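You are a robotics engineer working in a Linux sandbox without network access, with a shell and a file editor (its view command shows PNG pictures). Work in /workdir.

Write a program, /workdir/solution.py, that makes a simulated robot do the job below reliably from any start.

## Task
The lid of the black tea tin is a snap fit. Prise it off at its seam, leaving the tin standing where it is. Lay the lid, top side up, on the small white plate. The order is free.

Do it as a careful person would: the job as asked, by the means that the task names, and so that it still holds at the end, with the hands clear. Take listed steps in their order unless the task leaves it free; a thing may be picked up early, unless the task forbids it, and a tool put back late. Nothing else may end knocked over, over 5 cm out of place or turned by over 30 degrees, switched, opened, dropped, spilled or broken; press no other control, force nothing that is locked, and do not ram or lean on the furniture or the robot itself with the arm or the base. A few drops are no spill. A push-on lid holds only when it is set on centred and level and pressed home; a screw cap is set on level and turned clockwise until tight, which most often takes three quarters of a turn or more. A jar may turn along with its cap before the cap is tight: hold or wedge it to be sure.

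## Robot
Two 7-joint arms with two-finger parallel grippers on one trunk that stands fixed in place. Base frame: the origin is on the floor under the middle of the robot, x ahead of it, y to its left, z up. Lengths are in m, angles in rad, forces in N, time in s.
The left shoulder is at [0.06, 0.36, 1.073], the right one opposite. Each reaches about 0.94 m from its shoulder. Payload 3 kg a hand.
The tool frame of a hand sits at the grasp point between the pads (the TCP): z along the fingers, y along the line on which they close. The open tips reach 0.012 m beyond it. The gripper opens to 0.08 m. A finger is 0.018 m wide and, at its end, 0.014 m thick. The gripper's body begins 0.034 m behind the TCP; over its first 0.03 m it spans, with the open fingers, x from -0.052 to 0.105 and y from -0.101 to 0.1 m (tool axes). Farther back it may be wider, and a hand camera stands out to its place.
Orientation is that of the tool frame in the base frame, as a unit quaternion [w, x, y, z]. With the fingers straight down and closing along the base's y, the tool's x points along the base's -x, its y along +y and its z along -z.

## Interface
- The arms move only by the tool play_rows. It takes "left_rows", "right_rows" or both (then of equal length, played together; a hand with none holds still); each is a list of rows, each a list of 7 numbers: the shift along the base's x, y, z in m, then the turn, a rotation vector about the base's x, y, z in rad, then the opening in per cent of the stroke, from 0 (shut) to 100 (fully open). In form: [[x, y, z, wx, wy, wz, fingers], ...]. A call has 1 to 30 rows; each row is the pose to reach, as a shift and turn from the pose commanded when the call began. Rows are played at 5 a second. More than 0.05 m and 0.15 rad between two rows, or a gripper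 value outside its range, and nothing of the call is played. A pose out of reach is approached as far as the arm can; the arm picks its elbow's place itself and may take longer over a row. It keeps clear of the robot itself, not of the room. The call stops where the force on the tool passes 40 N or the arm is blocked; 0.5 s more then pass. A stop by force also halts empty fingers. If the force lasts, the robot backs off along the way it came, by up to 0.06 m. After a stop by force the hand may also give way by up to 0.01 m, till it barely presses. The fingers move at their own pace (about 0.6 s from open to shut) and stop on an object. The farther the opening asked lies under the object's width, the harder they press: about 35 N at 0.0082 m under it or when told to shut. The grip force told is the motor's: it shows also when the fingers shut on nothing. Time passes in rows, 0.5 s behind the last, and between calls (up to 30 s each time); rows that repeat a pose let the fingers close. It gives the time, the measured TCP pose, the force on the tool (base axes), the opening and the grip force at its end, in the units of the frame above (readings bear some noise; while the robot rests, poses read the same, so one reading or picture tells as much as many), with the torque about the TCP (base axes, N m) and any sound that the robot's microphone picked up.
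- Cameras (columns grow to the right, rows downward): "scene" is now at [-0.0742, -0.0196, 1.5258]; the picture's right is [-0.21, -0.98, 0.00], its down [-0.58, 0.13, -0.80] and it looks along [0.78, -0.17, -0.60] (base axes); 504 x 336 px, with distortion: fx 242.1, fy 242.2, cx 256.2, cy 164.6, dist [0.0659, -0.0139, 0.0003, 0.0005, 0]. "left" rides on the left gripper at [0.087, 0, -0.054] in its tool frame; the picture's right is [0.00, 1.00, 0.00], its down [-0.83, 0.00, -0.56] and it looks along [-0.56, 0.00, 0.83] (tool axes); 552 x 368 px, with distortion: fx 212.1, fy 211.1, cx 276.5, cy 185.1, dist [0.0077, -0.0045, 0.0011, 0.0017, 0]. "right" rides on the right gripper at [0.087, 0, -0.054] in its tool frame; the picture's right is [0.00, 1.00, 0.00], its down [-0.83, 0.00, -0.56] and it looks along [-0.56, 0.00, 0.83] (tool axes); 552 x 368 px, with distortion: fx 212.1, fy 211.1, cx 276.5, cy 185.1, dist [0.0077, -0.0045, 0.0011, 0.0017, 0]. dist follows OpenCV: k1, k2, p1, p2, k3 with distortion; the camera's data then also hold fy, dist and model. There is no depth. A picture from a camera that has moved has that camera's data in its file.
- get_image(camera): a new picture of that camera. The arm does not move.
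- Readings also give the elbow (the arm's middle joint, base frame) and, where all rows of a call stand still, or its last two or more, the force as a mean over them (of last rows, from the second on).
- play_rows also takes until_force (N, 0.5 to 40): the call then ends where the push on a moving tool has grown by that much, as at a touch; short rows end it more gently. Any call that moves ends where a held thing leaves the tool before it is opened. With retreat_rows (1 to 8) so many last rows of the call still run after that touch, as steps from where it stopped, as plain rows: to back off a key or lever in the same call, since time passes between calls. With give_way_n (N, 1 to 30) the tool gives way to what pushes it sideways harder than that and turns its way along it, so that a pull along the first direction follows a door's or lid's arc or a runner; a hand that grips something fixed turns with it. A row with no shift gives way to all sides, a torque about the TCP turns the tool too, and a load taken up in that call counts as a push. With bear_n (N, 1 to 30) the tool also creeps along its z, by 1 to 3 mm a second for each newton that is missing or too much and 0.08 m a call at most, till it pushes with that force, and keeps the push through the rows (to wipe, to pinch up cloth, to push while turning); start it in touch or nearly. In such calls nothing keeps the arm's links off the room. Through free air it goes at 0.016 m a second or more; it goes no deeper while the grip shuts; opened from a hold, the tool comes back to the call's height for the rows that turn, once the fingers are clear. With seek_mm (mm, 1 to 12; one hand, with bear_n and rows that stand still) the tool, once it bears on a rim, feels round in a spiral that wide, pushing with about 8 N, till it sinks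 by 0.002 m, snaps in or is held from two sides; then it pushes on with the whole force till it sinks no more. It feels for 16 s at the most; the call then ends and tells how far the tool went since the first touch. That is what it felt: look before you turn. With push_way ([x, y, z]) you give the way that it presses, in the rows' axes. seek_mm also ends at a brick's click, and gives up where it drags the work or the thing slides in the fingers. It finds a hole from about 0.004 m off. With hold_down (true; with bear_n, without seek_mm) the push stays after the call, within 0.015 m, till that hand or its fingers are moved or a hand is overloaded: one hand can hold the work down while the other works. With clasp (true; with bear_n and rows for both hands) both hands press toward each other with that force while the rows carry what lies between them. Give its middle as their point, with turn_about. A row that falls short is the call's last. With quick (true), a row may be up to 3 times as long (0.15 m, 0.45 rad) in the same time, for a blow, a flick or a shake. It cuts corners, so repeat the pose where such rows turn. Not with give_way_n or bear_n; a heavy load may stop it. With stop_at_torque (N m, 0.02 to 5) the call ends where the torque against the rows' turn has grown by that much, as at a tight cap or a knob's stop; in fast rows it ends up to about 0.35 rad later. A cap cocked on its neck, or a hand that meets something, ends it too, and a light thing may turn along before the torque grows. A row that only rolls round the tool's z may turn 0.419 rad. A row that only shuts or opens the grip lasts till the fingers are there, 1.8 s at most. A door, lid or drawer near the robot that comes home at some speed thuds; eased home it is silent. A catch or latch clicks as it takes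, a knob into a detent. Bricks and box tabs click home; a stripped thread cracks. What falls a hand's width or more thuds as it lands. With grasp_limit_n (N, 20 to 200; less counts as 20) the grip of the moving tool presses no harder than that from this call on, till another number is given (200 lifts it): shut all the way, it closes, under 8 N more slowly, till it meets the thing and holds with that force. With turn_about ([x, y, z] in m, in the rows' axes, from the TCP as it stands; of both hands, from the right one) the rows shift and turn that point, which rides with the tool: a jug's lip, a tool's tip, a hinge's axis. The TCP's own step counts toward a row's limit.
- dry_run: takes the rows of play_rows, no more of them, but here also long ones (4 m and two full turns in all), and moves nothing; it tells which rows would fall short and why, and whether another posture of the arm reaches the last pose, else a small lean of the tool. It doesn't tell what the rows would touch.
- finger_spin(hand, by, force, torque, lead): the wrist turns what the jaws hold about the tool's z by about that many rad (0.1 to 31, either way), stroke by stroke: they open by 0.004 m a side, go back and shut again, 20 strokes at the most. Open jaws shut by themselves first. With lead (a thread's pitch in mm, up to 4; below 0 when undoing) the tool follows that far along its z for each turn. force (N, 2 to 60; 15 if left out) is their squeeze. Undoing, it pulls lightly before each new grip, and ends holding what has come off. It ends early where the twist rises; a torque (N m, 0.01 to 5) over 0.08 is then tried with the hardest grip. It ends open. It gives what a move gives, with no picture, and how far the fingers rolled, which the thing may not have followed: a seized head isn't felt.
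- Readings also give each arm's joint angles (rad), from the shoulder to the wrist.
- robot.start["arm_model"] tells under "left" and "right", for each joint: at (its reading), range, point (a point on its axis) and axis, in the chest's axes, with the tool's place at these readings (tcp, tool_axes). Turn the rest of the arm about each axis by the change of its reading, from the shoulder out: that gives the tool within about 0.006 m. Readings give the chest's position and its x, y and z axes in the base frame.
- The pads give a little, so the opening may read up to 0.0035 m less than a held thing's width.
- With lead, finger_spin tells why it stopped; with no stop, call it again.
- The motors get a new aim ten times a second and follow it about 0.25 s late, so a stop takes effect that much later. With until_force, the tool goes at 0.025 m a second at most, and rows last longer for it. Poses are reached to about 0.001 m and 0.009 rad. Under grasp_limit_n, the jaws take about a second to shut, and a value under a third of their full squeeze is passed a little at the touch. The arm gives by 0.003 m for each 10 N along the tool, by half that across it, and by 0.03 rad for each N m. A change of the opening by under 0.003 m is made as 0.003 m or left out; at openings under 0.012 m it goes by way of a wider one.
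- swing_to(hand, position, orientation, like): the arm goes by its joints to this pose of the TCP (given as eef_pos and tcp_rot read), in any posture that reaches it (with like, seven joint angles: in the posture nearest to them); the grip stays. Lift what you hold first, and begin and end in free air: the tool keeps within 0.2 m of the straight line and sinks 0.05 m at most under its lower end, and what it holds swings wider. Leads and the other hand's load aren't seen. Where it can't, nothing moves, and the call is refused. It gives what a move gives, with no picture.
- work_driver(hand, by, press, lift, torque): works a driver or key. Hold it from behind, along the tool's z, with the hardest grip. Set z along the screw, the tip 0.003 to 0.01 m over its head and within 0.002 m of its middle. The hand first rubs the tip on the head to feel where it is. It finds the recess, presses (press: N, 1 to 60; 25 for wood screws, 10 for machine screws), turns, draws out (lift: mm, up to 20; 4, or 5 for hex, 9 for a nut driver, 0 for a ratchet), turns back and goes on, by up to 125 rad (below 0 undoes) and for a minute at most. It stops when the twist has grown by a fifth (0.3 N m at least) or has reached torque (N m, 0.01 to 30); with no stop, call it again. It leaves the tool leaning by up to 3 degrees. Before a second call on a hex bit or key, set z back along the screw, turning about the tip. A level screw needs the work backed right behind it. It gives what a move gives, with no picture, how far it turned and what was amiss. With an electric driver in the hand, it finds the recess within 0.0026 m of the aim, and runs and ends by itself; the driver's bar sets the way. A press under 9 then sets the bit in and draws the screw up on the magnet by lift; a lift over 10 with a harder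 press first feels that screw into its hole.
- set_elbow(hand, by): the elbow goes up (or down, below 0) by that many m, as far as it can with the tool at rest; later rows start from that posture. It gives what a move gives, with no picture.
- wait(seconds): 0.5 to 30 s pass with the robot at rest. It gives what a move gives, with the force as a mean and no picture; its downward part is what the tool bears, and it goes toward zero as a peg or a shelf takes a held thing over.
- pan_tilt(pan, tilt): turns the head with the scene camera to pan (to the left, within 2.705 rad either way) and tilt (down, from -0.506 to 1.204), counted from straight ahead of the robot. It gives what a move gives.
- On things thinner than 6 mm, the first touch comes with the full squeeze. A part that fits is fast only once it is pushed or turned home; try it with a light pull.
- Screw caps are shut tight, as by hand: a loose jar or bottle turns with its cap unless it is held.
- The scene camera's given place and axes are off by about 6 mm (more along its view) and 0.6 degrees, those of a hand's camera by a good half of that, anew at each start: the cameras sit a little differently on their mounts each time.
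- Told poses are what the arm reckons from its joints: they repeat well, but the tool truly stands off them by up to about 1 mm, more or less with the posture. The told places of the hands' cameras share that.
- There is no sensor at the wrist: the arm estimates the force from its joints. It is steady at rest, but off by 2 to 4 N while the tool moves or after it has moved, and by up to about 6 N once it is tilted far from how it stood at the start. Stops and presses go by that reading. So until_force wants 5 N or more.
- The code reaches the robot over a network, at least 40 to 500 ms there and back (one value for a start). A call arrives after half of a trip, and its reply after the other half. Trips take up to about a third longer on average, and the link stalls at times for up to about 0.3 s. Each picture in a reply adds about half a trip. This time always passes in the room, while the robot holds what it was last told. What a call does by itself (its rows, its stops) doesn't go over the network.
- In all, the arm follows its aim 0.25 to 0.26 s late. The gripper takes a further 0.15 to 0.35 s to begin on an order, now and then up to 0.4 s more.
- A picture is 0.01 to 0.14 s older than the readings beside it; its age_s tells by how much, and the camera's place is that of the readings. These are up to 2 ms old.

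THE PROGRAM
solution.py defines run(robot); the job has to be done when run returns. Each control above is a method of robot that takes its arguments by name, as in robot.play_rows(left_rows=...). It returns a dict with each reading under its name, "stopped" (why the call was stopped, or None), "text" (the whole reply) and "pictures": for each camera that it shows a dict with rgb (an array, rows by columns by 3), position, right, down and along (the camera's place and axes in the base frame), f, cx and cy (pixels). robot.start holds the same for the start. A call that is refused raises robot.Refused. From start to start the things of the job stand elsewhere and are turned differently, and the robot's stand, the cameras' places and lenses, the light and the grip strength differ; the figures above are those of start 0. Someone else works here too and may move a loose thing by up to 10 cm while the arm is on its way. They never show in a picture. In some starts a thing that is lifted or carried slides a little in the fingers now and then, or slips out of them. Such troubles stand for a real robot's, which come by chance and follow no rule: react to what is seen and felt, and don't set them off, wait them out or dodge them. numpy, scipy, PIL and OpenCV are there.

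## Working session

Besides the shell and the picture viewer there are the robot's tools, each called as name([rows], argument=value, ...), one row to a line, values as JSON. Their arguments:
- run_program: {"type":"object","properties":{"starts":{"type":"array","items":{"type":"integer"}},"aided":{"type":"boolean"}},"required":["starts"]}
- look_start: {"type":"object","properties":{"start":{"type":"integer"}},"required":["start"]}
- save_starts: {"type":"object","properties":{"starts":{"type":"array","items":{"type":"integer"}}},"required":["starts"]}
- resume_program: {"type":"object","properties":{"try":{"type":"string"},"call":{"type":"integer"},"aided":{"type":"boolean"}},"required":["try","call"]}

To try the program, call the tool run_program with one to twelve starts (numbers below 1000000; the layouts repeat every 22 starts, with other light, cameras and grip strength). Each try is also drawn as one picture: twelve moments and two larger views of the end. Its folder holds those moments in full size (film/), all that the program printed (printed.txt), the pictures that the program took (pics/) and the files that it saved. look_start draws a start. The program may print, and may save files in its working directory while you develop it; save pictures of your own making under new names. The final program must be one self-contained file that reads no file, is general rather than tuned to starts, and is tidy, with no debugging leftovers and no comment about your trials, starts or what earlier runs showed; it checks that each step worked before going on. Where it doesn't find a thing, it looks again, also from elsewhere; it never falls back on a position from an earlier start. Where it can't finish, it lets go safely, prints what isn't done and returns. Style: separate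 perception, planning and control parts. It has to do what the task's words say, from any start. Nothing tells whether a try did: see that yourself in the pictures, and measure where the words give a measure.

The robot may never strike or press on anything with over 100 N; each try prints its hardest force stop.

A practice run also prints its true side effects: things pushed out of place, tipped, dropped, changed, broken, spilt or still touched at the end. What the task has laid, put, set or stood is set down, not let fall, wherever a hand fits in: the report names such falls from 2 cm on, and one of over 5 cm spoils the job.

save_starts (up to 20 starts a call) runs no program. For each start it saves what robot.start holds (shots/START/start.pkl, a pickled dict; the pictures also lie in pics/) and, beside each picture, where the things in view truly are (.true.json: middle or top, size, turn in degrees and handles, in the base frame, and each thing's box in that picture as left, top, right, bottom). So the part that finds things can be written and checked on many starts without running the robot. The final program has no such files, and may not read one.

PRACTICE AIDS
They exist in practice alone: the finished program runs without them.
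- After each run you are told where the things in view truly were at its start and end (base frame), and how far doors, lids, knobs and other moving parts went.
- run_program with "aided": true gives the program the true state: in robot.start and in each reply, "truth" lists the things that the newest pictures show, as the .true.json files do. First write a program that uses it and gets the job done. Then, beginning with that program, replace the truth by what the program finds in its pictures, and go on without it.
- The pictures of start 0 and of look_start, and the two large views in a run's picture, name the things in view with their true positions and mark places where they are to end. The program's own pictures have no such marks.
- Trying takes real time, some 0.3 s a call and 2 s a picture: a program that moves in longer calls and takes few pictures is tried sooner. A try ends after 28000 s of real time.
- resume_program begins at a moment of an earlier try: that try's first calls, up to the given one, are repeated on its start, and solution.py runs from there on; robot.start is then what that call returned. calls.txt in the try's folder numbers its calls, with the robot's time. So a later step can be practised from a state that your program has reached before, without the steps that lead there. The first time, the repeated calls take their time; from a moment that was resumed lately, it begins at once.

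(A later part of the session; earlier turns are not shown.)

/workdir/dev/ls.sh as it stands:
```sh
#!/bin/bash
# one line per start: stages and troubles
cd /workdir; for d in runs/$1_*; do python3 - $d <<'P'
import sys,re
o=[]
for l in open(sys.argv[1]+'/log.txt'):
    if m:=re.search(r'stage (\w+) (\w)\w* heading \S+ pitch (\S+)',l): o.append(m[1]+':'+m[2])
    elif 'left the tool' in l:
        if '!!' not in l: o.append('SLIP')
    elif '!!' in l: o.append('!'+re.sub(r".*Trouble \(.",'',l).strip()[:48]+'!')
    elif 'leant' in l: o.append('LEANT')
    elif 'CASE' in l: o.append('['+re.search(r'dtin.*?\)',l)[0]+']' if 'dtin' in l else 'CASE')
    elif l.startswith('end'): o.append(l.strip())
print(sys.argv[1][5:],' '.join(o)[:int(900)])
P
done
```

run_program(starts=[200,201,202,203,204,205,206,207,208,209,210,211], aided=true)

```text
start 200: the program ran to its end; ended at 137 s after 73 calls; force stops 0; side effects: none; picture: runs/089_start200/film.png
truly, at the start (base frame, m): tea tin middle [0.711, -0.149, 0.946], turned -57.0 degrees; lid middle [0.711, -0.149, 0.997], turned -57.0 degrees; side plate middle [0.719, 0.056, 0.9], turned -20.0 degrees; table spoon middle [0.736, -0.402, 0.895], turned -90.0 degrees; gas range oven dial middle [0.555, 0.397, 0.803], turned to 0.0 degrees (shut 0.0, open 260.0)
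truly, at the end (base frame, m): tea tin middle [0.711, -0.149, 0.946], turned -56.0 degrees; lid middle [0.716, 0.055, 0.905], turned 32.0 degrees; side plate middle [0.719, 0.056, 0.9], turned -20.0 degrees
truly, parts that move: gas range oven dial turns from 0 (shut) to 260 (open) degrees: 0 at the start, 0 to 0 on the way, 0 at the end; pot cabinet drawer slides from 0 (shut) to 390 (open) mm: 0 at the start, 0 to 0 on the way, 0 at the end
troubles 0

start 201: the program ran to its end; ended at 431 s after 202 calls; force stops 0; side effects: none; picture: runs/089_start201/film.png
truly, at the start (base frame, m): tea tin middle [0.737, -0.021, 0.946], turned 20.0 degrees; lid middle [0.737, -0.021, 0.997], turned 20.0 degrees; side plate middle [0.969, 0.244, 0.9], turned -52.0 degrees; table spoon middle [0.802, -0.226, 0.895], turned -90.0 degrees; pot cabinet drawer middle [0.762, -0.118, 0.762], slid to 0.0 (shut 0.0, open 0.39); gas range oven dial middle [0.555, 0.447, 0.803], turned to 0.0 degrees (shut 0.0, open 260.0)
truly, at the end (base frame, m): tea tin middle [0.738, -0.021, 0.946], turned 20.0 degrees; lid middle [0.964, 0.245, 0.905], turned -7.0 degrees; side plate middle [0.969, 0.244, 0.9], turned -52.0 degrees
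truly, parts that move: pot cabinet drawer slides from 0 (shut) to 390 (open) mm: 0 at the start, 0 to 0 on the way, 0 at the end; gas range oven dial turns from 0 (shut) to 260 (open) degrees: 0 at the start, 0 to 0 on the way, 0 at the end
troubles 2

start 202: the program ran to its end; ended at 144 s after 74 calls; force stops 0; side effects: none; picture: runs/089_start202/film.png
truly, at the start (base frame, m): tea tin middle [0.644, -0.127, 0.946], turned 33.0 degrees; lid middle [0.644, -0.127, 0.997], turned 33.0 degrees; side plate middle [0.823, 0.273, 0.9], turned 82.0 degrees; gas range oven dial middle [0.555, 0.447, 0.803], turned to 0.0 degrees (shut 0.0, open 260.0); table spoon middle [0.802, -0.192, 0.895], turned -90.0 degrees
truly, at the end (base frame, m): tea tin middle [0.643, -0.128, 0.946], turned 34.0 degrees; lid middle [0.818, 0.273, 0.905], turned 83.0 degrees; side plate middle [0.823, 0.273, 0.9], turned 82.0 degrees
truly, parts that move: gas range oven dial turns from 0 (shut) to 260 (open) degrees: 0 at the start, 0 to 0 on the way, 0 at the end; pot cabinet drawer slides from 0 (shut) to 390 (open) mm: 0 at the start, 0 to 0 on the way, 0 at the end; gas range front right knob turns from 0 (shut) to 160 (open) degrees: 0 at the start, 0 to 0 on the way, 0 at the end
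troubles 0

start 203: the program ran to its end; ended at 133 s after 73 calls; force stops 0; side effects: none; picture: runs/089_start203/film.png
truly, at the start (base frame, m): tea tin middle [0.727, -0.117, 0.946], turned 135.0 degrees; lid middle [0.727, -0.117, 0.997], turned 135.0 degrees; side plate middle [0.789, 0.239, 0.9], turned -178.0 degrees; table spoon middle [0.706, -0.352, 0.895], turned -90.0 degrees; gas range oven dial middle [0.555, 0.447, 0.803], turned to 0.0 degrees (shut 0.0, open 260.0)
truly, at the end (base frame, m): tea tin middle [0.727, -0.116, 0.946], turned 135.0 degrees; lid middle [0.785, 0.239, 0.905], turned 171.0 degrees; side plate middle [0.789, 0.239, 0.9], turned -178.0 degrees
truly, parts that move: gas range oven dial turns from 0 (shut) to 260 (open) degrees: 0 at the start, 0 to 0 on the way, 0 at the end; pot cabinet drawer slides from 0 (shut) to 390 (open) mm: 0 at the start, 0 to 0 on the way, 0 at the end; gas range front right knob turns from 0 (shut) to 160 (open) degrees: 0 at the start, 0 to 0 on the way, 0 at the end
troubles 0

start 204: the program ran to its end; ended at 133 s after 79 calls; force stops 0; side effects: none; picture: runs/089_start204/film.png
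truly, at the start (base frame, m): tea tin middle [0.81, -0.063, 0.946], turned 23.0 degrees; lid middle [0.81, -0.063, 0.997], turned 23.0 degrees; side plate middle [0.688, 0.249, 0.9], turned 93.0 degrees; table spoon middle [0.802, -0.196, 0.895], turned -90.0 degrees; gas range oven dial middle [0.555, 0.447, 0.803], turned to 0.0 degrees (shut 0.0, open 260.0)
truly, at the end (base frame, m): tea tin middle [0.81, -0.062, 0.946], turned 22.0 degrees; lid middle [0.689, 0.249, 0.905], turned 7.0 degrees; side plate middle [0.688, 0.249, 0.9], turned 93.0 degrees
truly, parts that move: gas range oven dial turns from 0 (shut) to 260 (open) degrees: 0 at the start, 0 to 0 on the way, 0 at the end; pot cabinet drawer slides from 0 (shut) to 390 (open) mm: 0 at the start, 0 to 0 on the way, 0 at the end; gas range front right knob turns from 0 (shut) to 160 (open) degrees: 0 at the start, 0 to 0 on the way, 0 at the end
troubles 0

start 205: the program ran to its end; ended at 123 s after 73 calls; force stops 0; side effects: none; picture: runs/089_start205/film.png
truly, at the start (base frame, m): tea tin middle [0.748, -0.297, 0.946], turned 162.0 degrees; lid middle [0.748, -0.297, 0.997], turned 162.0 degrees; side plate middle [0.674, 0.063, 0.9], turned -134.0 degrees
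truly, at the end (base frame, m): tea tin middle [0.748, -0.297, 0.946], turned 161.0 degrees; lid middle [0.671, 0.063, 0.905], turned -146.0 degrees; side plate middle [0.674, 0.063, 0.9], turned -134.0 degrees
truly, parts that move: pot cabinet drawer slides from 0 (shut) to 390 (open) mm: 0 at the start, 0 to 0 on the way, 0 at the end; gas range oven dial turns from 0 (shut) to 260 (open) degrees: 0 at the start, 0 to 0 on the way, 0 at the end
troubles 0

start 206: the program ran to its end; ended at 133 s after 72 calls; force stops 0; side effects: none; picture: runs/089_start206/film.png
truly, at the start (base frame, m): tea tin middle [0.817, -0.173, 0.946], turned -123.0 degrees; lid middle [0.817, -0.173, 0.997], turned -123.0 degrees; side plate middle [0.944, 0.137, 0.9], turned -72.0 degrees; table spoon middle [0.802, -0.304, 0.895], turned -90.0 degrees; gas range oven dial middle [0.555, 0.447, 0.803], turned to 0.0 degrees (shut 0.0, open 260.0)
truly, at the end (base frame, m): tea tin middle [0.817, -0.173, 0.946], turned -123.0 degrees; lid middle [0.941, 0.137, 0.905], turned -104.0 degrees; side plate middle [0.944, 0.137, 0.9], turned -72.0 degrees
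truly, parts that move: gas range oven dial turns from 0 (shut) to 260 (open) degrees: 0 at the start, 0 to 0 on the way, 0 at the end; pot cabinet drawer slides from 0 (shut) to 390 (open) mm: 0 at the start, 0 to 0 on the way, 0 at the end
troubles 0

start 207: the program ran to its end; ended at 523 s after 240 calls; force stops 0; side effects: none; picture: runs/089_start207/film.png
truly, at the start (base frame, m): tea tin middle [0.667, 0.093, 0.946], turned -136.0 degrees; lid middle [0.667, 0.093, 0.997], turned -136.0 degrees; side plate middle [0.954, 0.226, 0.9], turned -79.0 degrees; gas range oven dial middle [0.605, 0.498, 0.803], turned to 0.0 degrees (shut 0.0, open 260.0); table spoon middle [0.852, -0.103, 0.895], turned -90.0 degrees
truly, at the end (base frame, m): tea tin middle [0.667, 0.093, 0.946], turned -137.0 degrees; lid middle [0.946, 0.226, 0.905], turned 154.0 degrees; side plate middle [0.954, 0.226, 0.9], turned -79.0 degrees
truly, parts that move: gas range oven dial turns from 0 (shut) to 260 (open) degrees: 0 at the start, 0 to 0 on the way, 0 at the end; pot cabinet drawer slides from 0 (shut) to 390 (open) mm: 0 at the start, 0 to 0 on the way, 0 at the end
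troubles 2

start 208: the program ran to its end; ended at 144 s after 75 calls; force stops 0; side effects: none; picture: runs/089_start208/film.png
truly, at the start (base frame, m): tea tin middle [0.829, -0.031, 0.946], turned 54.0 degrees; lid middle [0.829, -0.031, 0.997], turned 54.0 degrees; side plate middle [0.842, 0.275, 0.9], turned 10.0 degrees; table spoon middle [0.802, -0.174, 0.895], turned -90.0 degrees
truly, at the end (base frame, m): tea tin middle [0.829, -0.033, 0.946], turned 55.0 degrees; lid middle [0.841, 0.275, 0.905], turned 84.0 degrees; side plate middle [0.842, 0.275, 0.9], turned 10.0 degrees
truly, parts that move: pot cabinet drawer slides from 0 (shut) to 390 (open) mm: 0 at the start, 0 to 0 on the way, 0 at the end; gas range oven dial turns from 0 (shut) to 260 (open) degrees: 0 at the start, 0 to 0 on the way, 0 at the end; gas range front right knob turns from 0 (shut) to 160 (open) degrees: 0 at the start, 0 to 0 on the way, 0 at the end
troubles 0

start 209: the program ran to its end; ended at 144 s after 76 calls; force stops 0; side effects: none; picture: runs/089_start209/film.png
truly, at the start (base frame, m): tea tin middle [0.723, -0.128, 0.946], turned 149.0 degrees; lid middle [0.723, -0.128, 0.997], turned 149.0 degrees; side plate middle [0.689, 0.185, 0.9], turned -47.0 degrees
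truly, at the end (base frame, m): tea tin middle [0.723, -0.13, 0.946], turned 150.0 degrees; lid middle [0.689, 0.184, 0.905], turned 164.0 degrees; side plate middle [0.689, 0.185, 0.9], turned -47.0 degrees
truly, parts that move: pot cabinet drawer slides from 0 (shut) to 390 (open) mm: 0 at the start, 0 to 0 on the way, 0 at the end; gas range oven dial turns from 0 (shut) to 260 (open) degrees: 0 at the start, 0 to 0 on the way, 0 at the end
troubles 0

start 210: the program ran to its end; ended at 158 s after 73 calls; force stops 0; side effects: none; picture: runs/089_start210/film.png
truly, at the start (base frame, m): tea tin middle [0.677, -0.078, 0.946], turned 36.0 degrees; lid middle [0.677, -0.078, 0.997], turned 36.0 degrees; side plate middle [0.948, 0.119, 0.9], turned -134.0 degrees; gas range oven dial middle [0.555, 0.447, 0.803], turned to 0.0 degrees (shut 0.0, open 260.0)
truly, at the end (base frame, m): tea tin middle [0.677, -0.078, 0.946], turned 37.0 degrees; lid middle [0.95, 0.117, 0.905], turned -15.0 degrees; side plate middle [0.948, 0.119, 0.9], turned -134.0 degrees
truly, parts that move: gas range oven dial turns from 0 (shut) to 260 (open) degrees: 0 at the start, 0 to 0 on the way, 0 at the end; pot cabinet drawer slides from 0 (shut) to 390 (open) mm: 0 at the start, 0 to 0 on the way, 0 at the end
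troubles 0

start 211: the program ran to its end; ended at 128 s after 71 calls; force stops 0; side effects: none; picture: runs/089_start211/film.png
truly, at the start (base frame, m): tea tin middle [0.835, -0.183, 0.946], turned 73.0 degrees; lid middle [0.835, -0.183, 0.997], turned 73.0 degrees; side plate middle [0.803, 0.12, 0.9], turned 21.0 degrees
truly, at the end (base frame, m): tea tin middle [0.836, -0.183, 0.946], turned 73.0 degrees; lid middle [0.803, 0.12, 0.905], turned 123.0 degrees; side plate middle [0.803, 0.12, 0.9], turned 21.0 degrees
truly, parts that move: pot cabinet drawer slides from 0 (shut) to 390 (open) mm: 0 at the start, 0 to 0 on the way, 0 at the end; gas range oven dial turns from 0 (shut) to 260 (open) degrees: 0 at the start, 0 to 0 on the way, 0 at the end
troubles 0
```

```bash
cd /workdir && dev/ls.sh 089
```

```text
089_start200 prise:l carry:r end lid(716 55 896-914 y32 t0) tea(711 -149 890-1003 y-56 t0)
089_start201 prise:l carry:l SLIP feel:l carry:l carry:l SLIP nudge:l feel:l carry:l end lid(964 245 896-914 y-7 t0) tea(738 -21 890-1003 y20 t0)
089_start202 prise:l carry:l end lid(818 273 896-914 y83 t0) tea(643 -128 890-1003 y34 t0)
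089_start203 prise:r carry:l end lid(785 239 896-914 y171 t0) tea(727 -116 890-1003 y135 t0)
089_start204 prise:l carry:l end lid(689 249 896-914 y7 t0) tea(810 -62 890-1003 y22 t0)
089_start205 prise:r carry:r end lid(671 63 896-914 y-146 t0) tea(748 -297 890-1003 y161 t0)
089_start206 prise:r carry:l end lid(941 137 896-914 y-104 t0) tea(817 -173 890-1003 y-123 t0)
089_start207 prise:l carry:l SLIP feel:l carry:l !no place for the lid could be made sure of',)! feel:r flip:r feel:r carry:l carry:l end lid(946 226 896-914 y154 t0) tea(667 93 890-1003 y-137 t0)
089_start208 prise:r carry:l end lid(841 275 896-914 y84 t0) tea(829 -33 890-1003 y55 t0)
089_start209 prise:r carry:l end lid(689 184 896-914 y164 t0) tea(723 -130 890-1003 y150 t0)
089_start210 prise:l carry:l end lid(950 117 896-914 y-15 t0) tea(677 -78 890-1003 y37 t0)
089_start211 prise:r carry:r end lid(803 120 896-914 y123 t0) tea(836 -183 890-1003 y73 t0)
```

```bash
cd /workdir && grep -v "settle\|cutlery\|find" runs/089_start207/log.txt | sed 's/the force on the tool changed by as much as was asked; the commanded pose now l*//' | cut -c1-170 | sed -n 8,62p
```

```text
#36 stage carry left heading 43 pitch 46 side_up top t55 lid(668 94 989-1007 y-138 t0)
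  #49 jaws 92 left o76.9 g18 z1.0198 ez-0.5 ey0.4>0.3 Fz0.8 lid(668 93 989-1007 y-138 t0)
  #50 jaws 100 left o80.0 g0 z1.0199 ez-0.4 ey0.3>0.3 Fz0.7 lid(668 93 989-1007 y-138 t0)
  #52 jaws 92 left o77.0 g18 z1.0195 ez1.7 ey0.5>0.3 Fz4.8 lid(667 93 989-1007 y-137 t0)
  #53 jaws 0 left o76.8 g30 z1.0195 ez1.7 ey0.3>0.4 Fz4.6 lid(668 93 989-1007 y-138 t0)
  #55 t85 play_rows ['stopped in row 7 (left hand): the held thing left the tool; the commanded pose is now the measured one'] lid(776 165 891-919 y25 t174)
  #55 !! Trouble ('the left hand did not get where it should (stopped in row 7 (left hand): the held thing left the tool; the commanded pose is now the measured one)',
  #56 jaws 100 left o80.0 g0 z1.0455 ez0.2 ey0.0>0.1 Fz0.4 lid(776 165 891-919 y25 t174)
  #58 jaws 100 left o80.0 g0 z1.2002 ez0.2 ey-0.1>-0.1 Fz-1.5 lid(776 165 891-919 y25 t174)
#64 stage feel left heading 13 pitch 80 side_up None t98 lid(776 165 891-919 y25 t174)
  #66 jaws 0 left o0.0 g24 z1.2000 ez0.0 ey-0.1>-0.2 Fz-1.5 lid(776 165 891-919 y25 t174)
  #69 t118 play_rows ['stopped in row 29 (left hand): '] lid(776 164 890-908 y25 t180)
  #69 touch True tipz 0.8933 F [-0.6 -0.9  2.4] lid(776 164 890-908 y25 t180)
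  #72 jaws 100 left o80.0 g0 z1.1995 ez-0.5 ey0.2>0.1 Fz0.7 lid(776 164 890-908 y25 t180)
#78 stage carry left heading 24 pitch 80 side_up inside t133 lid(776 164 890-908 y25 t180)
  #82 jaws 30 left o24.1 g0 z1.0083 ez-0.2 ey0.3>0.3 Fz0.4 lid(776 164 890-908 y25 t180)
  #85 touch False tipz 0.8951 F [-0.2  0.8  3. ] lid(776 164 890-908 y25 t180)
  #86 jaws 0 left o2.6 g31 z0.9087 ez0.2 ey0.1>0.1 Fz3.0 lid(776 164 890-908 y25 t180)
  #89 t178 play_rows ['stopped in row 12 (left hand): '] lid(779 -20 890-909 y-28 t180)
  #89 touch True tipz 0.9016 F [-1.1  0.4  3. ] lid(779 -20 890-909 y-28 t180)
  #90 t180 play_rows ['stopped in row 5 (left hand): i'] lid(779 -19 890-908 y-28 t180)
  #90 touch True tipz 0.9014 F [-1.3  0.5  3. ] lid(779 -19 890-908 y-28 t180)
  #91 t182 play_rows ['stopped in row 4 (left hand): i'] lid(779 -19 890-908 y-28 t180)
  #91 touch True tipz 0.9014 F [-1.1  0.6  2.9] lid(779 -19 890-908 y-28 t180)
  #94 t189 play_rows ['stopped in row 13 (left hand): '] lid(799 30 890-908 y-24 t180)
  #94 touch True tipz 0.9013 F [-0.3 -1.   1.3] lid(799 30 890-908 y-24 t180)
  #95 t190 play_rows ['stopped in row 4 (left hand): i'] lid(800 30 890-908 y-24 t180)
  #95 touch True tipz 0.9013 F [-0.5 -1.1  1.8] lid(800 30 890-908 y-24 t180)
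  #96 t192 play_rows ['stopped in row 5 (left hand): i'] lid(800 30 890-908 y-24 t180)
  #96 touch True tipz 0.9013 F [-0.2 -0.5  2.2] lid(800 30 890-908 y-24 t180)
  #99 t199 play_rows ['stopped in row 11 (left hand): '] lid(718 -59 890-908 y-32 t180)
  #99 touch True tipz 0.9015 F [-1.5  0.1  3.6] lid(718 -59 890-908 y-32 t180)
  #100 t201 play_rows ['stopped in row 4 (left hand): i'] lid(718 -60 890-908 y-32 t180)
  #100 touch True tipz 0.9013 F [-1.1 -0.3  3.4] lid(718 -60 890-908 y-32 t180)
  #101 t202 play_rows ['stopped in row 4 (left hand): i'] lid(719 -60 890-908 y-32 t180)
  #101 touch True tipz 0.9014 F [-0.8 -0.1  3.6] lid(719 -60 890-908 y-32 t180)
  #104 t209 play_rows ['stopped in row 9 (left hand): i'] lid(719 -119 893-911 y-36 t180)
  #104 touch True tipz 0.9042 F [-0.4  0.   3.2] lid(719 -119 893-911 y-36 t180)
  #105 t210 play_rows ['stopped in row 4 (left hand): i'] lid(720 -119 893-911 y-36 t180)
  #105 touch True tipz 0.9042 F [-0.7  0.4  3.6] lid(720 -119 893-911 y-36 t180)
  #106 t212 play_rows ['stopped in row 5 (left hand): i'] lid(720 -119 893-911 y-36 t180)
  #106 touch True tipz 0.9041 F [-1.   1.3  2.6] lid(720 -119 893-911 y-36 t180)
  #106 !! Trouble ('no place for the lid could be made sure of',)
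  #107 t213 play_rows ['stopped in row 3 (left hand): i'] lid(720 -119 891-912 y-36 t178)
  #107 touch True tipz 0.9034 F [-2.7 -0.6  2. ] lid(720 -119 891-912 y-36 t178)
  #108 jaws 50 left o40.3 g0 z0.9170 ez0.1 ey0.0>0.0 Fz2.2 lid(720 -120 890-911 y-36 t178)
  #111 jaws 100 left o80.0 g0 z1.2008 ez0.8 ey-0.1>-0.2 Fz0.5 lid(720 -120 890-911 y-36 t178)
#118 stage feel right heading 20 pitch 80 side_up None t236 lid(720 -120 890-911 y-36 t178)
  #120 jaws 0 right o0.0 g24 z1.1997 ez-0.3 ey0.1>0.1 Fz0.3 lid(720 -120 890-911 y-36 t178)
  #123 t257 play_rows ['stopped in row 28 (right hand): '] lid(720 -120 890-911 y-36 t178)
  #123 touch True tipz 0.8946 F [ 1.2 -0.8  1.7] lid(720 -120 890-911 y-36 t178)
  #126 jaws 100 right o79.5 g0 z1.1997 ez-0.3 ey-0.7>-0.7 Fz0.5 lid(720 -120 890-911 y-36 t178)
#133 stage flip right heading 53 pitch 70 side_up inside t279 lid(720 -120 890-911 y-36 t178)
  #137 jaws 30 right o24.4 g0 z1.0095 ez0.0 ey-0.4>-0.3 Fz0.6 lid(720 -120 890-911 y-36 t178)
  #140 touch False tipz 0.9005 F [ 2.3 -0.5  2. ] lid(720 -120 890-911 y-36 t178)
```

run_program(starts=[212,213,214,215,216,217,218,219,220,221,222,223], aided=true)

```text
start 212: the program ran to its end; ended at 749 s after 387 calls; force stops 0; side effects: none; picture: runs/090_start212/film.png
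truly, at the start (base frame, m): tea tin middle [0.785, -0.074, 0.946], turned -132.0 degrees; lid middle [0.785, -0.074, 0.997], turned -132.0 degrees; side plate middle [0.697, 0.211, 0.9], turned 125.0 degrees; gas range oven dial middle [0.555, 0.397, 0.803], turned to 0.0 degrees (shut 0.0, open 260.0); table spoon middle [0.802, -0.321, 0.895], turned -90.0 degrees
truly, at the end (base frame, m): tea tin middle [0.786, -0.075, 0.946], turned -132.0 degrees; lid middle [0.692, 0.208, 0.905], turned -104.0 degrees; side plate middle [0.697, 0.211, 0.9], turned 125.0 degrees
truly, parts that move: gas range oven dial turns from 0 (shut) to 260 (open) degrees: 0 at the start, 0 to 0 on the way, 0 at the end; pot cabinet drawer slides from 0 (shut) to 390 (open) mm: 0 at the start, 0 to 0 on the way, 0 at the end; gas range front right knob turns from 0 (shut) to 160 (open) degrees: 0 at the start, 0 to 0 on the way, 0 at the end
troubles 3

start 213: the program ran to its end; ended at 195 s after 105 calls; force stops 0; side effects: none; picture: runs/090_start213/film.png
truly, at the start (base frame, m): tea tin middle [0.804, -0.251, 0.946], turned 137.0 degrees; lid middle [0.804, -0.251, 0.997], turned 137.0 degrees; side plate middle [0.932, 0.117, 0.9], turned -53.0 degrees
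truly, at the end (base frame, m): tea tin middle [0.804, -0.251, 0.946], turned 137.0 degrees; lid middle [0.934, 0.115, 0.905], turned 164.0 degrees; side plate middle [0.932, 0.117, 0.9], turned -53.0 degrees
truly, parts that move: pot cabinet drawer slides from 0 (shut) to 390 (open) mm: 0 at the start, 0 to 0 on the way, 0 at the end
troubles 0

start 214: the program ran to its end; ended at 199 s after 102 calls; force stops 0; side effects: none; picture: runs/090_start214/film.png
truly, at the start (base frame, m): tea tin middle [0.961, -0.273, 0.946], turned -53.0 degrees; lid middle [0.961, -0.273, 0.997], turned -53.0 degrees; side plate middle [0.845, 0.181, 0.9], turned 107.0 degrees; pot cabinet drawer middle [0.762, -0.018, 0.762], slid to 0.0 (shut 0.0, open 0.39); table spoon middle [0.802, -0.418, 0.895], turned -90.0 degrees
truly, at the end (base frame, m): tea tin middle [0.96, -0.274, 0.946], turned -53.0 degrees; lid middle [0.839, 0.181, 0.905], turned -13.0 degrees; side plate middle [0.845, 0.181, 0.9], turned 107.0 degrees
truly, parts that move: pot cabinet drawer slides from 0 (shut) to 390 (open) mm: 0 at the start, 0 to 0 on the way, 0 at the end
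troubles 0

start 215: the program ran to its end; ended at 121 s after 69 calls; force stops 0; side effects: none; picture: runs/090_start215/film.png
truly, at the start (base frame, m): tea tin middle [0.624, -0.212, 0.946], turned 108.0 degrees; lid middle [0.624, -0.212, 0.997], turned 108.0 degrees; side plate middle [0.832, -0.054, 0.9], turned -32.0 degrees; table spoon middle [0.802, -0.51, 0.895], turned -90.0 degrees
truly, at the end (base frame, m): tea tin middle [0.625, -0.212, 0.946], turned 107.0 degrees; lid middle [0.832, -0.056, 0.905], turned 112.0 degrees; side plate middle [0.832, -0.054, 0.9], turned -32.0 degrees
truly, parts that move: pot cabinet drawer slides from 0 (shut) to 390 (open) mm: 0 at the start, 0 to 0 on the way, 0 at the end
troubles 0

start 216: the program ran to its end; ended at 251 s after 128 calls; force stops 0; side effects: none; picture: runs/090_start216/film.png
truly, at the start (base frame, m): tea tin middle [0.79, -0.119, 0.946], turned -3.0 degrees; lid middle [0.79, -0.119, 0.997], turned -3.0 degrees; side plate middle [0.898, 0.292, 0.9], turned -146.0 degrees
truly, at the end (base frame, m): tea tin middle [0.79, -0.118, 0.946], turned -4.0 degrees; lid middle [0.894, 0.292, 0.905], turned -5.0 degrees; side plate middle [0.898, 0.292, 0.9], turned -146.0 degrees
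truly, parts that move: pot cabinet drawer slides from 0 (shut) to 390 (open) mm: 0 at the start, 0 to 0 on the way, 0 at the end; gas range oven dial turns from 0 (shut) to 260 (open) degrees: 0 at the start, 0 to 0 on the way, 0 at the end
troubles 1

start 217: the program ran to its end; ended at 130 s after 73 calls; force stops 0; side effects: none; picture: runs/090_start217/film.png
truly, at the start (base frame, m): tea tin middle [0.66, -0.231, 0.946], turned 140.0 degrees; lid middle [0.66, -0.231, 0.997], turned 140.0 degrees; side plate middle [0.808, 0.137, 0.9], turned -113.0 degrees; table spoon middle [0.698, -0.352, 0.895], turned -90.0 degrees
truly, at the end (base frame, m): tea tin middle [0.66, -0.232, 0.946], turned 141.0 degrees; lid middle [0.807, 0.136, 0.905], turned 163.0 degrees; side plate middle [0.808, 0.137, 0.9], turned -113.0 degrees
truly, parts that move: pot cabinet drawer slides from 0 (shut) to 390 (open) mm: 0 at the start, 0 to 0 on the way, 0 at the end; gas range oven dial turns from 0 (shut) to 260 (open) degrees: 0 at the start, 0 to 0 on the way, 0 at the end
troubles 0

start 218: the program ran to its end; ended at 348 s after 182 calls; force stops 0; side effects: none; picture: runs/090_start218/film.png
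truly, at the start (base frame, m): tea tin middle [0.805, -0.29, 0.946], turned 20.0 degrees; lid middle [0.805, -0.29, 0.997], turned 20.0 degrees; side plate middle [0.937, 0.215, 0.9], turned 50.0 degrees; table spoon middle [0.802, -0.405, 0.895], turned -90.0 degrees
truly, at the end (base frame, m): tea tin middle [0.805, -0.289, 0.946], turned 20.0 degrees; lid middle [0.933, 0.216, 0.905], turned -9.0 degrees; side plate middle [0.937, 0.215, 0.9], turned 50.0 degrees
truly, parts that move: pot cabinet drawer slides from 0 (shut) to 390 (open) mm: 0 at the start, 0 to 0 on the way, 0 at the end
troubles 2

start 219: the program ran to its end; ended at 116 s after 71 calls; force stops 0; side effects: none; picture: runs/090_start219/film.png
truly, at the start (base frame, m): tea tin middle [0.752, -0.17, 0.946], turned 172.0 degrees; lid middle [0.752, -0.17, 0.997], turned 172.0 degrees; side plate middle [0.954, -0.128, 0.9], turned -139.0 degrees
truly, at the end (base frame, m): tea tin middle [0.752, -0.17, 0.946], turned 172.0 degrees; lid middle [0.922, -0.137, 0.908], turned -166.0 degrees; side plate middle [0.954, -0.128, 0.9], turned -139.0 degrees
truly, parts that move: pot cabinet drawer slides from 0 (shut) to 390 (open) mm: 0 at the start, 0 to 0 on the way, 0 at the end
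troubles 0

start 220: the program ran to its end; ended at 263 s after 133 calls; force stops 0; side effects: none; picture: runs/090_start220/film.png
truly, at the start (base frame, m): tea tin middle [0.652, -0.298, 0.946], turned -154.0 degrees; lid middle [0.652, -0.298, 0.997], turned -154.0 degrees; side plate middle [0.728, 0.013, 0.9], turned 58.0 degrees; table spoon middle [0.64, -0.402, 0.895], turned -90.0 degrees
truly, at the end (base frame, m): tea tin middle [0.653, -0.298, 0.946], turned -155.0 degrees; lid middle [0.728, 0.011, 0.905], turned -99.0 degrees; side plate middle [0.728, 0.013, 0.9], turned 58.0 degrees
truly, parts that move: pot cabinet drawer slides from 0 (shut) to 390 (open) mm: 0 at the start, 0 to 0 on the way, 0 at the end; gas range oven dial turns from 0 (shut) to 260 (open) degrees: 0 at the start, 0 to 0 on the way, 0 at the end
troubles 1

start 221: the program ran to its end; ended at 145 s after 69 calls; force stops 0; side effects: none; picture: runs/090_start221/film.png
truly, at the start (base frame, m): tea tin middle [0.742, -0.035, 0.946], turned 178.0 degrees; lid middle [0.742, -0.035, 0.997], turned 178.0 degrees; side plate middle [0.816, 0.237, 0.9], turned 109.0 degrees; table spoon middle [0.639, -0.302, 0.895], turned -90.0 degrees
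truly, at the end (base frame, m): tea tin middle [0.74, -0.037, 0.946], turned 180.0 degrees; lid middle [0.812, 0.238, 0.905], turned 171.0 degrees; side plate middle [0.816, 0.237, 0.9], turned 109.0 degrees
truly, parts that move: pot cabinet drawer slides from 0 (shut) to 390 (open) mm: 0 at the start, 0 to 0 on the way, 0 at the end; gas range oven dial turns from 0 (shut) to 260 (open) degrees: 0 at the start, 0 to 0 on the way, 0 at the end
troubles 0

start 222: the program ran to its end; ended at 133 s after 73 calls; force stops 0; side effects: none; picture: runs/090_start222/film.png
truly, at the start (base frame, m): tea tin middle [0.711, -0.149, 0.946], turned -57.0 degrees; lid middle [0.711, -0.149, 0.997], turned -57.0 degrees; side plate middle [0.719, 0.056, 0.9], turned -20.0 degrees; table spoon middle [0.736, -0.402, 0.895], turned -90.0 degrees
truly, at the end (base frame, m): tea tin middle [0.711, -0.149, 0.946], turned -56.0 degrees; lid middle [0.718, 0.053, 0.905], turned -58.0 degrees; side plate middle [0.719, 0.056, 0.9], turned -20.0 degrees
truly, parts that move: pot cabinet drawer slides from 0 (shut) to 390 (open) mm: 0 at the start, 0 to 0 on the way, 0 at the end; gas range oven dial turns from 0 (shut) to 260 (open) degrees: 0 at the start, 0 to 0 on the way, 0 at the end
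troubles 0

start 223: the program ran to its end; ended at 143 s after 73 calls; force stops 0; side effects: none; picture: runs/090_start223/film.png
truly, at the start (base frame, m): tea tin middle [0.737, -0.021, 0.946], turned 20.0 degrees; lid middle [0.737, -0.021, 0.997], turned 20.0 degrees; side plate middle [0.969, 0.244, 0.9], turned -52.0 degrees; table spoon middle [0.802, -0.226, 0.895], turned -90.0 degrees
truly, at the end (base frame, m): tea tin middle [0.738, -0.02, 0.946], turned 19.0 degrees; lid middle [0.965, 0.244, 0.905], turned -6.0 degrees; side plate middle [0.969, 0.244, 0.9], turned -52.0 degrees
truly, parts that move: pot cabinet drawer slides from 0 (shut) to 390 (open) mm: 0 at the start, 0 to 0 on the way, 0 at the end
troubles 0
```

```bash
cd /workdir && dev/ls.sh 090
```

```text
090_start212 prise:r carry:l !the fingers did not get round the lid',)! feel:r carry:l SLIP !the fingers did not get round the lid',)! feel:r carry:l !the fingers did not get round the lid',)! feel:r carry:l end lid(692 208 896-914 y-104 t0) tea(786 -75 890-1003 y-132 t0)
090_start213 prise:r carry:r carry:l end lid(934 115 896-914 y164 t0) tea(804 -251 890-1003 y137 t0)
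090_start214 prise:r carry:r carry:l end lid(839 181 896-914 y-13 t0) tea(960 -274 890-1003 y-53 t0)
090_start215 prise:l carry:r end lid(832 -56 896-914 y112 t0) tea(625 -212 890-1003 y107 t0)
090_start216 prise:r carry:l SLIP nudge:l feel:l carry:l end lid(894 292 896-914 y-5 t0) tea(790 -118 890-1003 y-4 t0)
090_start217 prise:r carry:l end lid(807 136 896-914 y163 t0) tea(660 -232 890-1003 y141 t0)
090_start218 prise:r carry:r carry:l SLIP feel:l carry:l SLIP feel:l carry:l end lid(933 216 896-914 y-9 t0) tea(805 -289 890-1003 y20 t0)
090_start219 prise:r carry:r end lid(922 -137 896-920 y-166 t4) tea(752 -170 890-1003 y172 t0)
090_start220 prise:r carry:l SLIP nudge:l feel:l carry:r end lid(728 11 896-914 y-99 t0) tea(653 -298 890-1003 y-155 t0)
090_start221 prise:l carry:l end lid(812 238 896-914 y171 t0) tea(740 -37 890-1003 y180 t0)
090_start222 prise:l carry:r end lid(718 53 896-914 y-58 t0) tea(711 -149 890-1003 y-56 t0)
090_start223 prise:l carry:l end lid(965 244 896-914 y-6 t0) tea(738 -20 890-1003 y19 t0)
```

```bash
cd /workdir && grep -v "cutlery" runs/090_start212/log.txt | sed 's/the force on the tool changed by as much as was asked; the commanded pose now l*//' | cut -c1-150 | sed -n 18,175p | grep -v "side plate"
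```

```text
  #42 v8 find lid camz 1.28: err 1.3 -0.3 yaw -1.2
  #43 settle ez 0.1 Fz -2
  #44 v9 find lid camz 1.15: err 1.4 -1.7 yaw -0.6
  #46 v10 find lid camz 1.11: err 1.4 -1.9 yaw -0.5
  #51 settle ez -0.3 0.5 -0.2 -0.2 -0.3 Fz -2
  #53 jaws 92 left o73.9 g0 z1.0210 ez0.8 ey0.4>0.4 Fz-1.9 lid(785 -74 989-1007 y-133 t0)
  #54 jaws 100 left o80.1 g0 z1.0210 ez0.8 ey0.4>0.4 Fz-1.9 lid(785 -74 989-1007 y-133 t0)
  #56 v11 find lid camz 1.11: err 1.2 -2.1 yaw -0.4
  #61 settle ez 0.1 0.3 -0.4 -0.4 1.0 Fz -2
  #63 jaws 92 left o73.9 g0 z1.0205 ez0.3 ey1.0>1.1 Fz-1.4 lid(785 -74 989-1007 y-133 t0)
  #64 jaws 100 left o80.1 g0 z1.0206 ez0.4 ey1.1>1.1 Fz-1.5 lid(785 -74 989-1007 y-133 t0)
  #66 v12 find lid camz 1.11: err 1.2 -1.8 yaw -0.3
  #71 settle ez 0.3 0.6 -0.5 -0.4 1.0 Fz -0
  #73 jaws 92 left o73.9 g0 z1.0211 ez0.9 ey-0.9>-0.8 Fz-0.9 lid(785 -74 989-1007 y-133 t0)
  #74 jaws 100 left o80.1 g0 z1.0211 ez0.9 ey-0.8>-0.9 Fz-1.0 lid(785 -74 989-1007 y-133 t0)
  #75 !! Trouble ('the fingers did not get round the lid',)
  #75 jaws 100 left o80.1 g0 z1.0299 ez0.7 ey-1.0>-1.0 Fz-2.5 lid(785 -74 989-1007 y-133 t0)
  #77 jaws 100 left o80.1 g0 z1.2006 ez0.6 ey-1.0>-1.0 Fz0.3 lid(785 -74 989-1007 y-133 t0)
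  #87 v14 find lid camz 1.27: none
  #89 v15 find lid camz 1.27: none
  #98 v16 find lid camz 1.27: none
  #108 v17 find lid camz 1.27: err -4.2 1.3 yaw -0.7
#108 stage feel right heading 22 pitch 80 side_up None t187 lid(785 -74 989-1007 y-133 t0)
  #110 jaws 0 right o0.0 g27 z1.1999 ez-0.1 ey-0.3>-0.2 Fz-0.4 lid(785 -74 989-1007 y-133 t0)
  #111 settle ez -0.3 Fz -2
  #113 t207 play_rows ['stopped in row 27 (right hand): '] lid(785 -74 989-1007 y-133 t0)
  #113 touch True tipz 1.0078 F [0.6 0.8 1.4] lid(785 -74 989-1007 y-133 t0)
  #116 jaws 100 right o80.1 g0 z1.1999 ez-0.1 ey-0.4>-0.5 Fz0.9 lid(785 -74 989-1007 y-133 t0)
  #126 v19 find lid camz 1.27: none
  #128 v20 find lid camz 1.27: none
  #145 v21 find lid camz 1.27: err -4.5 0.8 yaw -0.8
#145 stage carry left heading -44 pitch 63 side_up top t272 lid(785 -74 989-1007 y-133 t0)
  #148 v22 find lid camz 1.28: err 1.7 -0.4 yaw -0.6
  #149 settle ez -0.2 Fz -1
  #150 v23 find lid camz 1.15: err 1.7 -2.0 yaw -0.5
  #152 v24 find lid camz 1.11: err 1.6 -2.2 yaw -0.4
  #157 settle ez -0.4 1.0 -0.3 -0.0 -0.0 Fz -0
  #159 t298 play_rows ['stopped in row 2 (left hand): the held thing left the tool; the commanded pose is now the measured one'] lid(790 -70 989-1011 
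  #159 jaws 92 left o63.8 g1 z1.0210 ez0.0 ey-0.0>0.0 Fz0.2 lid(790 -70 989-1011 y-133 t3)
  #160 jaws 100 left o79.8 g0 z1.0207 ez-0.3 ey0.0>-0.0 Fz-1.1 lid(786 -74 989-1007 y-133 t0)
  #162 v25 find lid camz 1.11: err 1.5 -1.8 yaw -0.3
  #167 settle ez 0.4 -0.6 0.6 -0.3 -0.5 Fz -1
  #169 jaws 92 left o74.2 g1 z1.0200 ez-0.2 ey0.1>0.3 Fz1.5 lid(788 -73 987-1014 y-133 t5)
  #170 jaws 100 left o80.1 g0 z1.0201 ez-0.1 ey0.3>0.3 Fz0.2 lid(786 -74 988-1011 y-133 t3)
  #172 v26 find lid camz 1.11: err 0.9 -2.1 yaw -0.4
  #177 settle ez -0.2 -0.1 -0.0 -0.0 0.2 Fz -1
  #179 jaws 92 left o74.2 g0 z1.0203 ez0.1 ey0.8>0.5 Fz-1.5 lid(788 -73 988-1011 y-133 t2)
  #180 jaws 100 left o80.1 g0 z1.0203 ez0.1 ey0.5>0.6 Fz-1.7 lid(786 -74 989-1007 y-134 t0)
  #181 !! Trouble ('the fingers did not get round the lid',)
  #181 jaws 100 left o80.1 g0 z1.0292 ez-0.0 ey0.7>0.7 Fz-1.4 lid(786 -74 989-1007 y-134 t0)
  #183 jaws 100 left o80.1 g0 z1.1995 ez-0.5 ey0.4>0.4 Fz-0.5 lid(786 -74 989-1007 y-134 t0)
  #193 v28 find lid camz 1.27: none
  #195 v29 find lid camz 1.27: none
  #204 v30 find lid camz 1.27: none
  #214 v31 find lid camz 1.27: err -3.3 1.3 yaw 0.6
#214 stage feel right heading 22 pitch 80 side_up None t391 lid(786 -74 989-1007 y-134 t0)
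  #216 jaws 0 right o0.0 g32 z1.1998 ez-0.2 ey0.4>0.4 Fz-0.4 lid(786 -74 989-1007 y-134 t0)
  #217 settle ez 0.1 Fz -1
  #219 t411 play_rows ['stopped in row 27 (right hand): '] lid(786 -74 989-1007 y-134 t0)
  #219 touch True tipz 1.0081 F [1.2 0.3 1.5] lid(786 -74 989-1007 y-134 t0)
  #222 jaws 100 right o80.1 g0 z1.1997 ez-0.3 ey0.6>0.4 Fz-0.5 lid(786 -74 989-1007 y-134 t0)
  #232 v33 find lid camz 1.27: none
  #234 v34 find lid camz 1.27: none
  #251 v35 find lid camz 1.27: err -4.0 0.9 yaw 0.7
#251 stage carry left heading -43 pitch 63 side_up top t477 lid(786 -74 989-1007 y-134 t0)
  #254 v36 find lid camz 1.28: err 1.7 0.0 yaw 0.2
  #255 settle ez -0.1 Fz -1
  #256 v37 find lid camz 1.15: err 1.5 -1.6 yaw 0.1
  #258 v38 find lid camz 1.11: err 1.4 -1.7 yaw 0.6
  #263 settle ez 0.4 -0.6 0.6 -0.6 0.7 Fz -1
  #265 jaws 92 left o74.2 g0 z1.0206 ez0.4 ey-0.6>-0.2 Fz-1.1 lid(788 -73 988-1011 y-133 t3)
  #266 jaws 100 left o80.1 g0 z1.0206 ez0.4 ey-0.2>-0.2 Fz-1.2 lid(786 -74 989-1007 y-134 t0)
  #268 v39 find lid camz 1.11: err 1.5 -1.7 yaw -0.1
  #273 settle ez 0.6 0.2 -0.0 0.1 -0.1 Fz -2
  #275 jaws 92 left o74.2 g0 z1.0203 ez0.1 ey0.6>0.9 Fz0.8 lid(786 -74 988-1010 y-134 t2)
  #276 jaws 100 left o80.1 g0 z1.0199 ez-0.3 ey0.9>1.0 Fz1.7 lid(786 -74 987-1013 y-133 t4)
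  #278 v40 find lid camz 1.11: err 1.5 -2.0 yaw 0.4
  #283 settle ez -0.8 0.3 0.5 -0.9 0.5 Fz -0
  #285 jaws 92 left o73.9 g0 z1.0212 ez1.0 ey-0.1>-0.1 Fz-0.4 lid(786 -74 989-1007 y-133 t0)
  #286 jaws 100 left o80.1 g0 z1.0209 ez0.7 ey-0.1>-0.0 Fz-0.3 lid(786 -75 989-1008 y-132 t0)
  #287 !! Trouble ('the fingers did not get round the lid',)
  #287 jaws 100 left o80.1 g0 z1.0292 ez-0.0 ey-0.1>-0.1 Fz-0.5 lid(786 -75 989-1007 y-133 t0)
  #289 jaws 100 left o80.1 g0 z1.2002 ez0.2 ey0.1>0.1 Fz-1.1 lid(786 -75 989-1007 y-133 t0)
  #299 v42 find lid camz 1.27: none
  #301 v43 find lid camz 1.27: none
  #318 v44 find lid camz 1.27: err -5.0 1.6 yaw 0.9
#318 stage feel right heading 22 pitch 80 side_up None t596 lid(786 -75 989-1007 y-133 t0)
  #320 jaws 0 right o0.0 g28 z1.2002 ez0.2 ey0.2>0.1 Fz-1.1 lid(786 -75 989-1007 y-133 t0)
  #321 settle ez -0.2 Fz -1
  #323 t617 play_rows ['stopped in row 30 (right hand): '] lid(786 -75 989-1007 y-133 t0)
  #323 touch True tipz 1.0079 F [0.  1.6 0.7] lid(786 -75 989-1007 y-133 t0)
  #326 jaws 100 right o80.1 g0 z1.1998 ez-0.2 ey0.2>0.1 Fz-0.4 lid(786 -75 989-1007 y-133 t0)
  #336 v46 find lid camz 1.27: none
  #338 v47 find lid camz 1.27: none
  #355 v48 find lid camz 1.27: err -5.2 2.0 yaw 0.5
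#355 stage carry left heading -42 pitch 63 side_up top t682 lid(786 -75 989-1007 y-133 t0)
  #358 v49 find lid camz 1.28: err 0.9 0.2 yaw -0.1
  #361 settle ez -0.1 0.2 0.3 Fz -1
  #362 v50 find lid camz 1.15: err 1.4 -1.3 yaw 0.3
  #364 v51 find lid camz 1.11: err 1.3 -1.5 yaw 0.5
  #365 settle ez -0.1 Fz -1
  #367 jaws 92 left o76.7 g24 z1.0201 ez-0.1 ey-0.1>-0.0 Fz-0.9 lid(786 -75 989-1007 y-133 t0)
  #368 jaws 100 left o80.1 g0 z1.0201 ez-0.1 ey-0.0>-0.0 Fz-0.9 lid(786 -75 989-1007 y-133 t0)
  #370 jaws 92 left o77.0 g24 z1.0177 ez-0.0 ey-0.1>-0.1 Fz-0.7 lid(786 -75 989-1007 y-133 t0)
  #371 jaws 0 left o76.7 g40 z1.0177 ez-0.0 ey-0.1>-0.1 Fz-0.7 lid(786 -75 989-1007 y-133 t0)
  #376 t728 play_rows ['stopped in row 18 (left hand): '] lid(692 208 896-914 y-104 t0)
  #376 touch True tipz 0.9102 F [-0.5  0.2  0.5] lid(692 208 896-914 y-104 t0)
  #377 jaws 100 left o80.1 g0 z0.9250 ez0.0 ey0.0>0.0 Fz0.3 lid(692 208 896-914 y-104 t0)
  #378 jaws 100 left o80.1 g0 z0.9411 ez0.1 ey0.0>0.0 Fz-0.1 lid(692 208 896-914 y-104 t0)
  #380 jaws 100 left o80.1 g0 z1.1998 ez-0.2 ey-0.4>-0.4 Fz0.3 lid(692 208 896-914 y-104 t0)
  #386 v54 find lid camz 1.27: err -0.8 -3.2 yaw -0.9
  #386 v55 find lid camz 1.27: err -4.7 -3.0 yaw -0.8
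end lid(692 208 896-914 y-104 t0) tea(786 -75 890-1003 y-132 t0)
```

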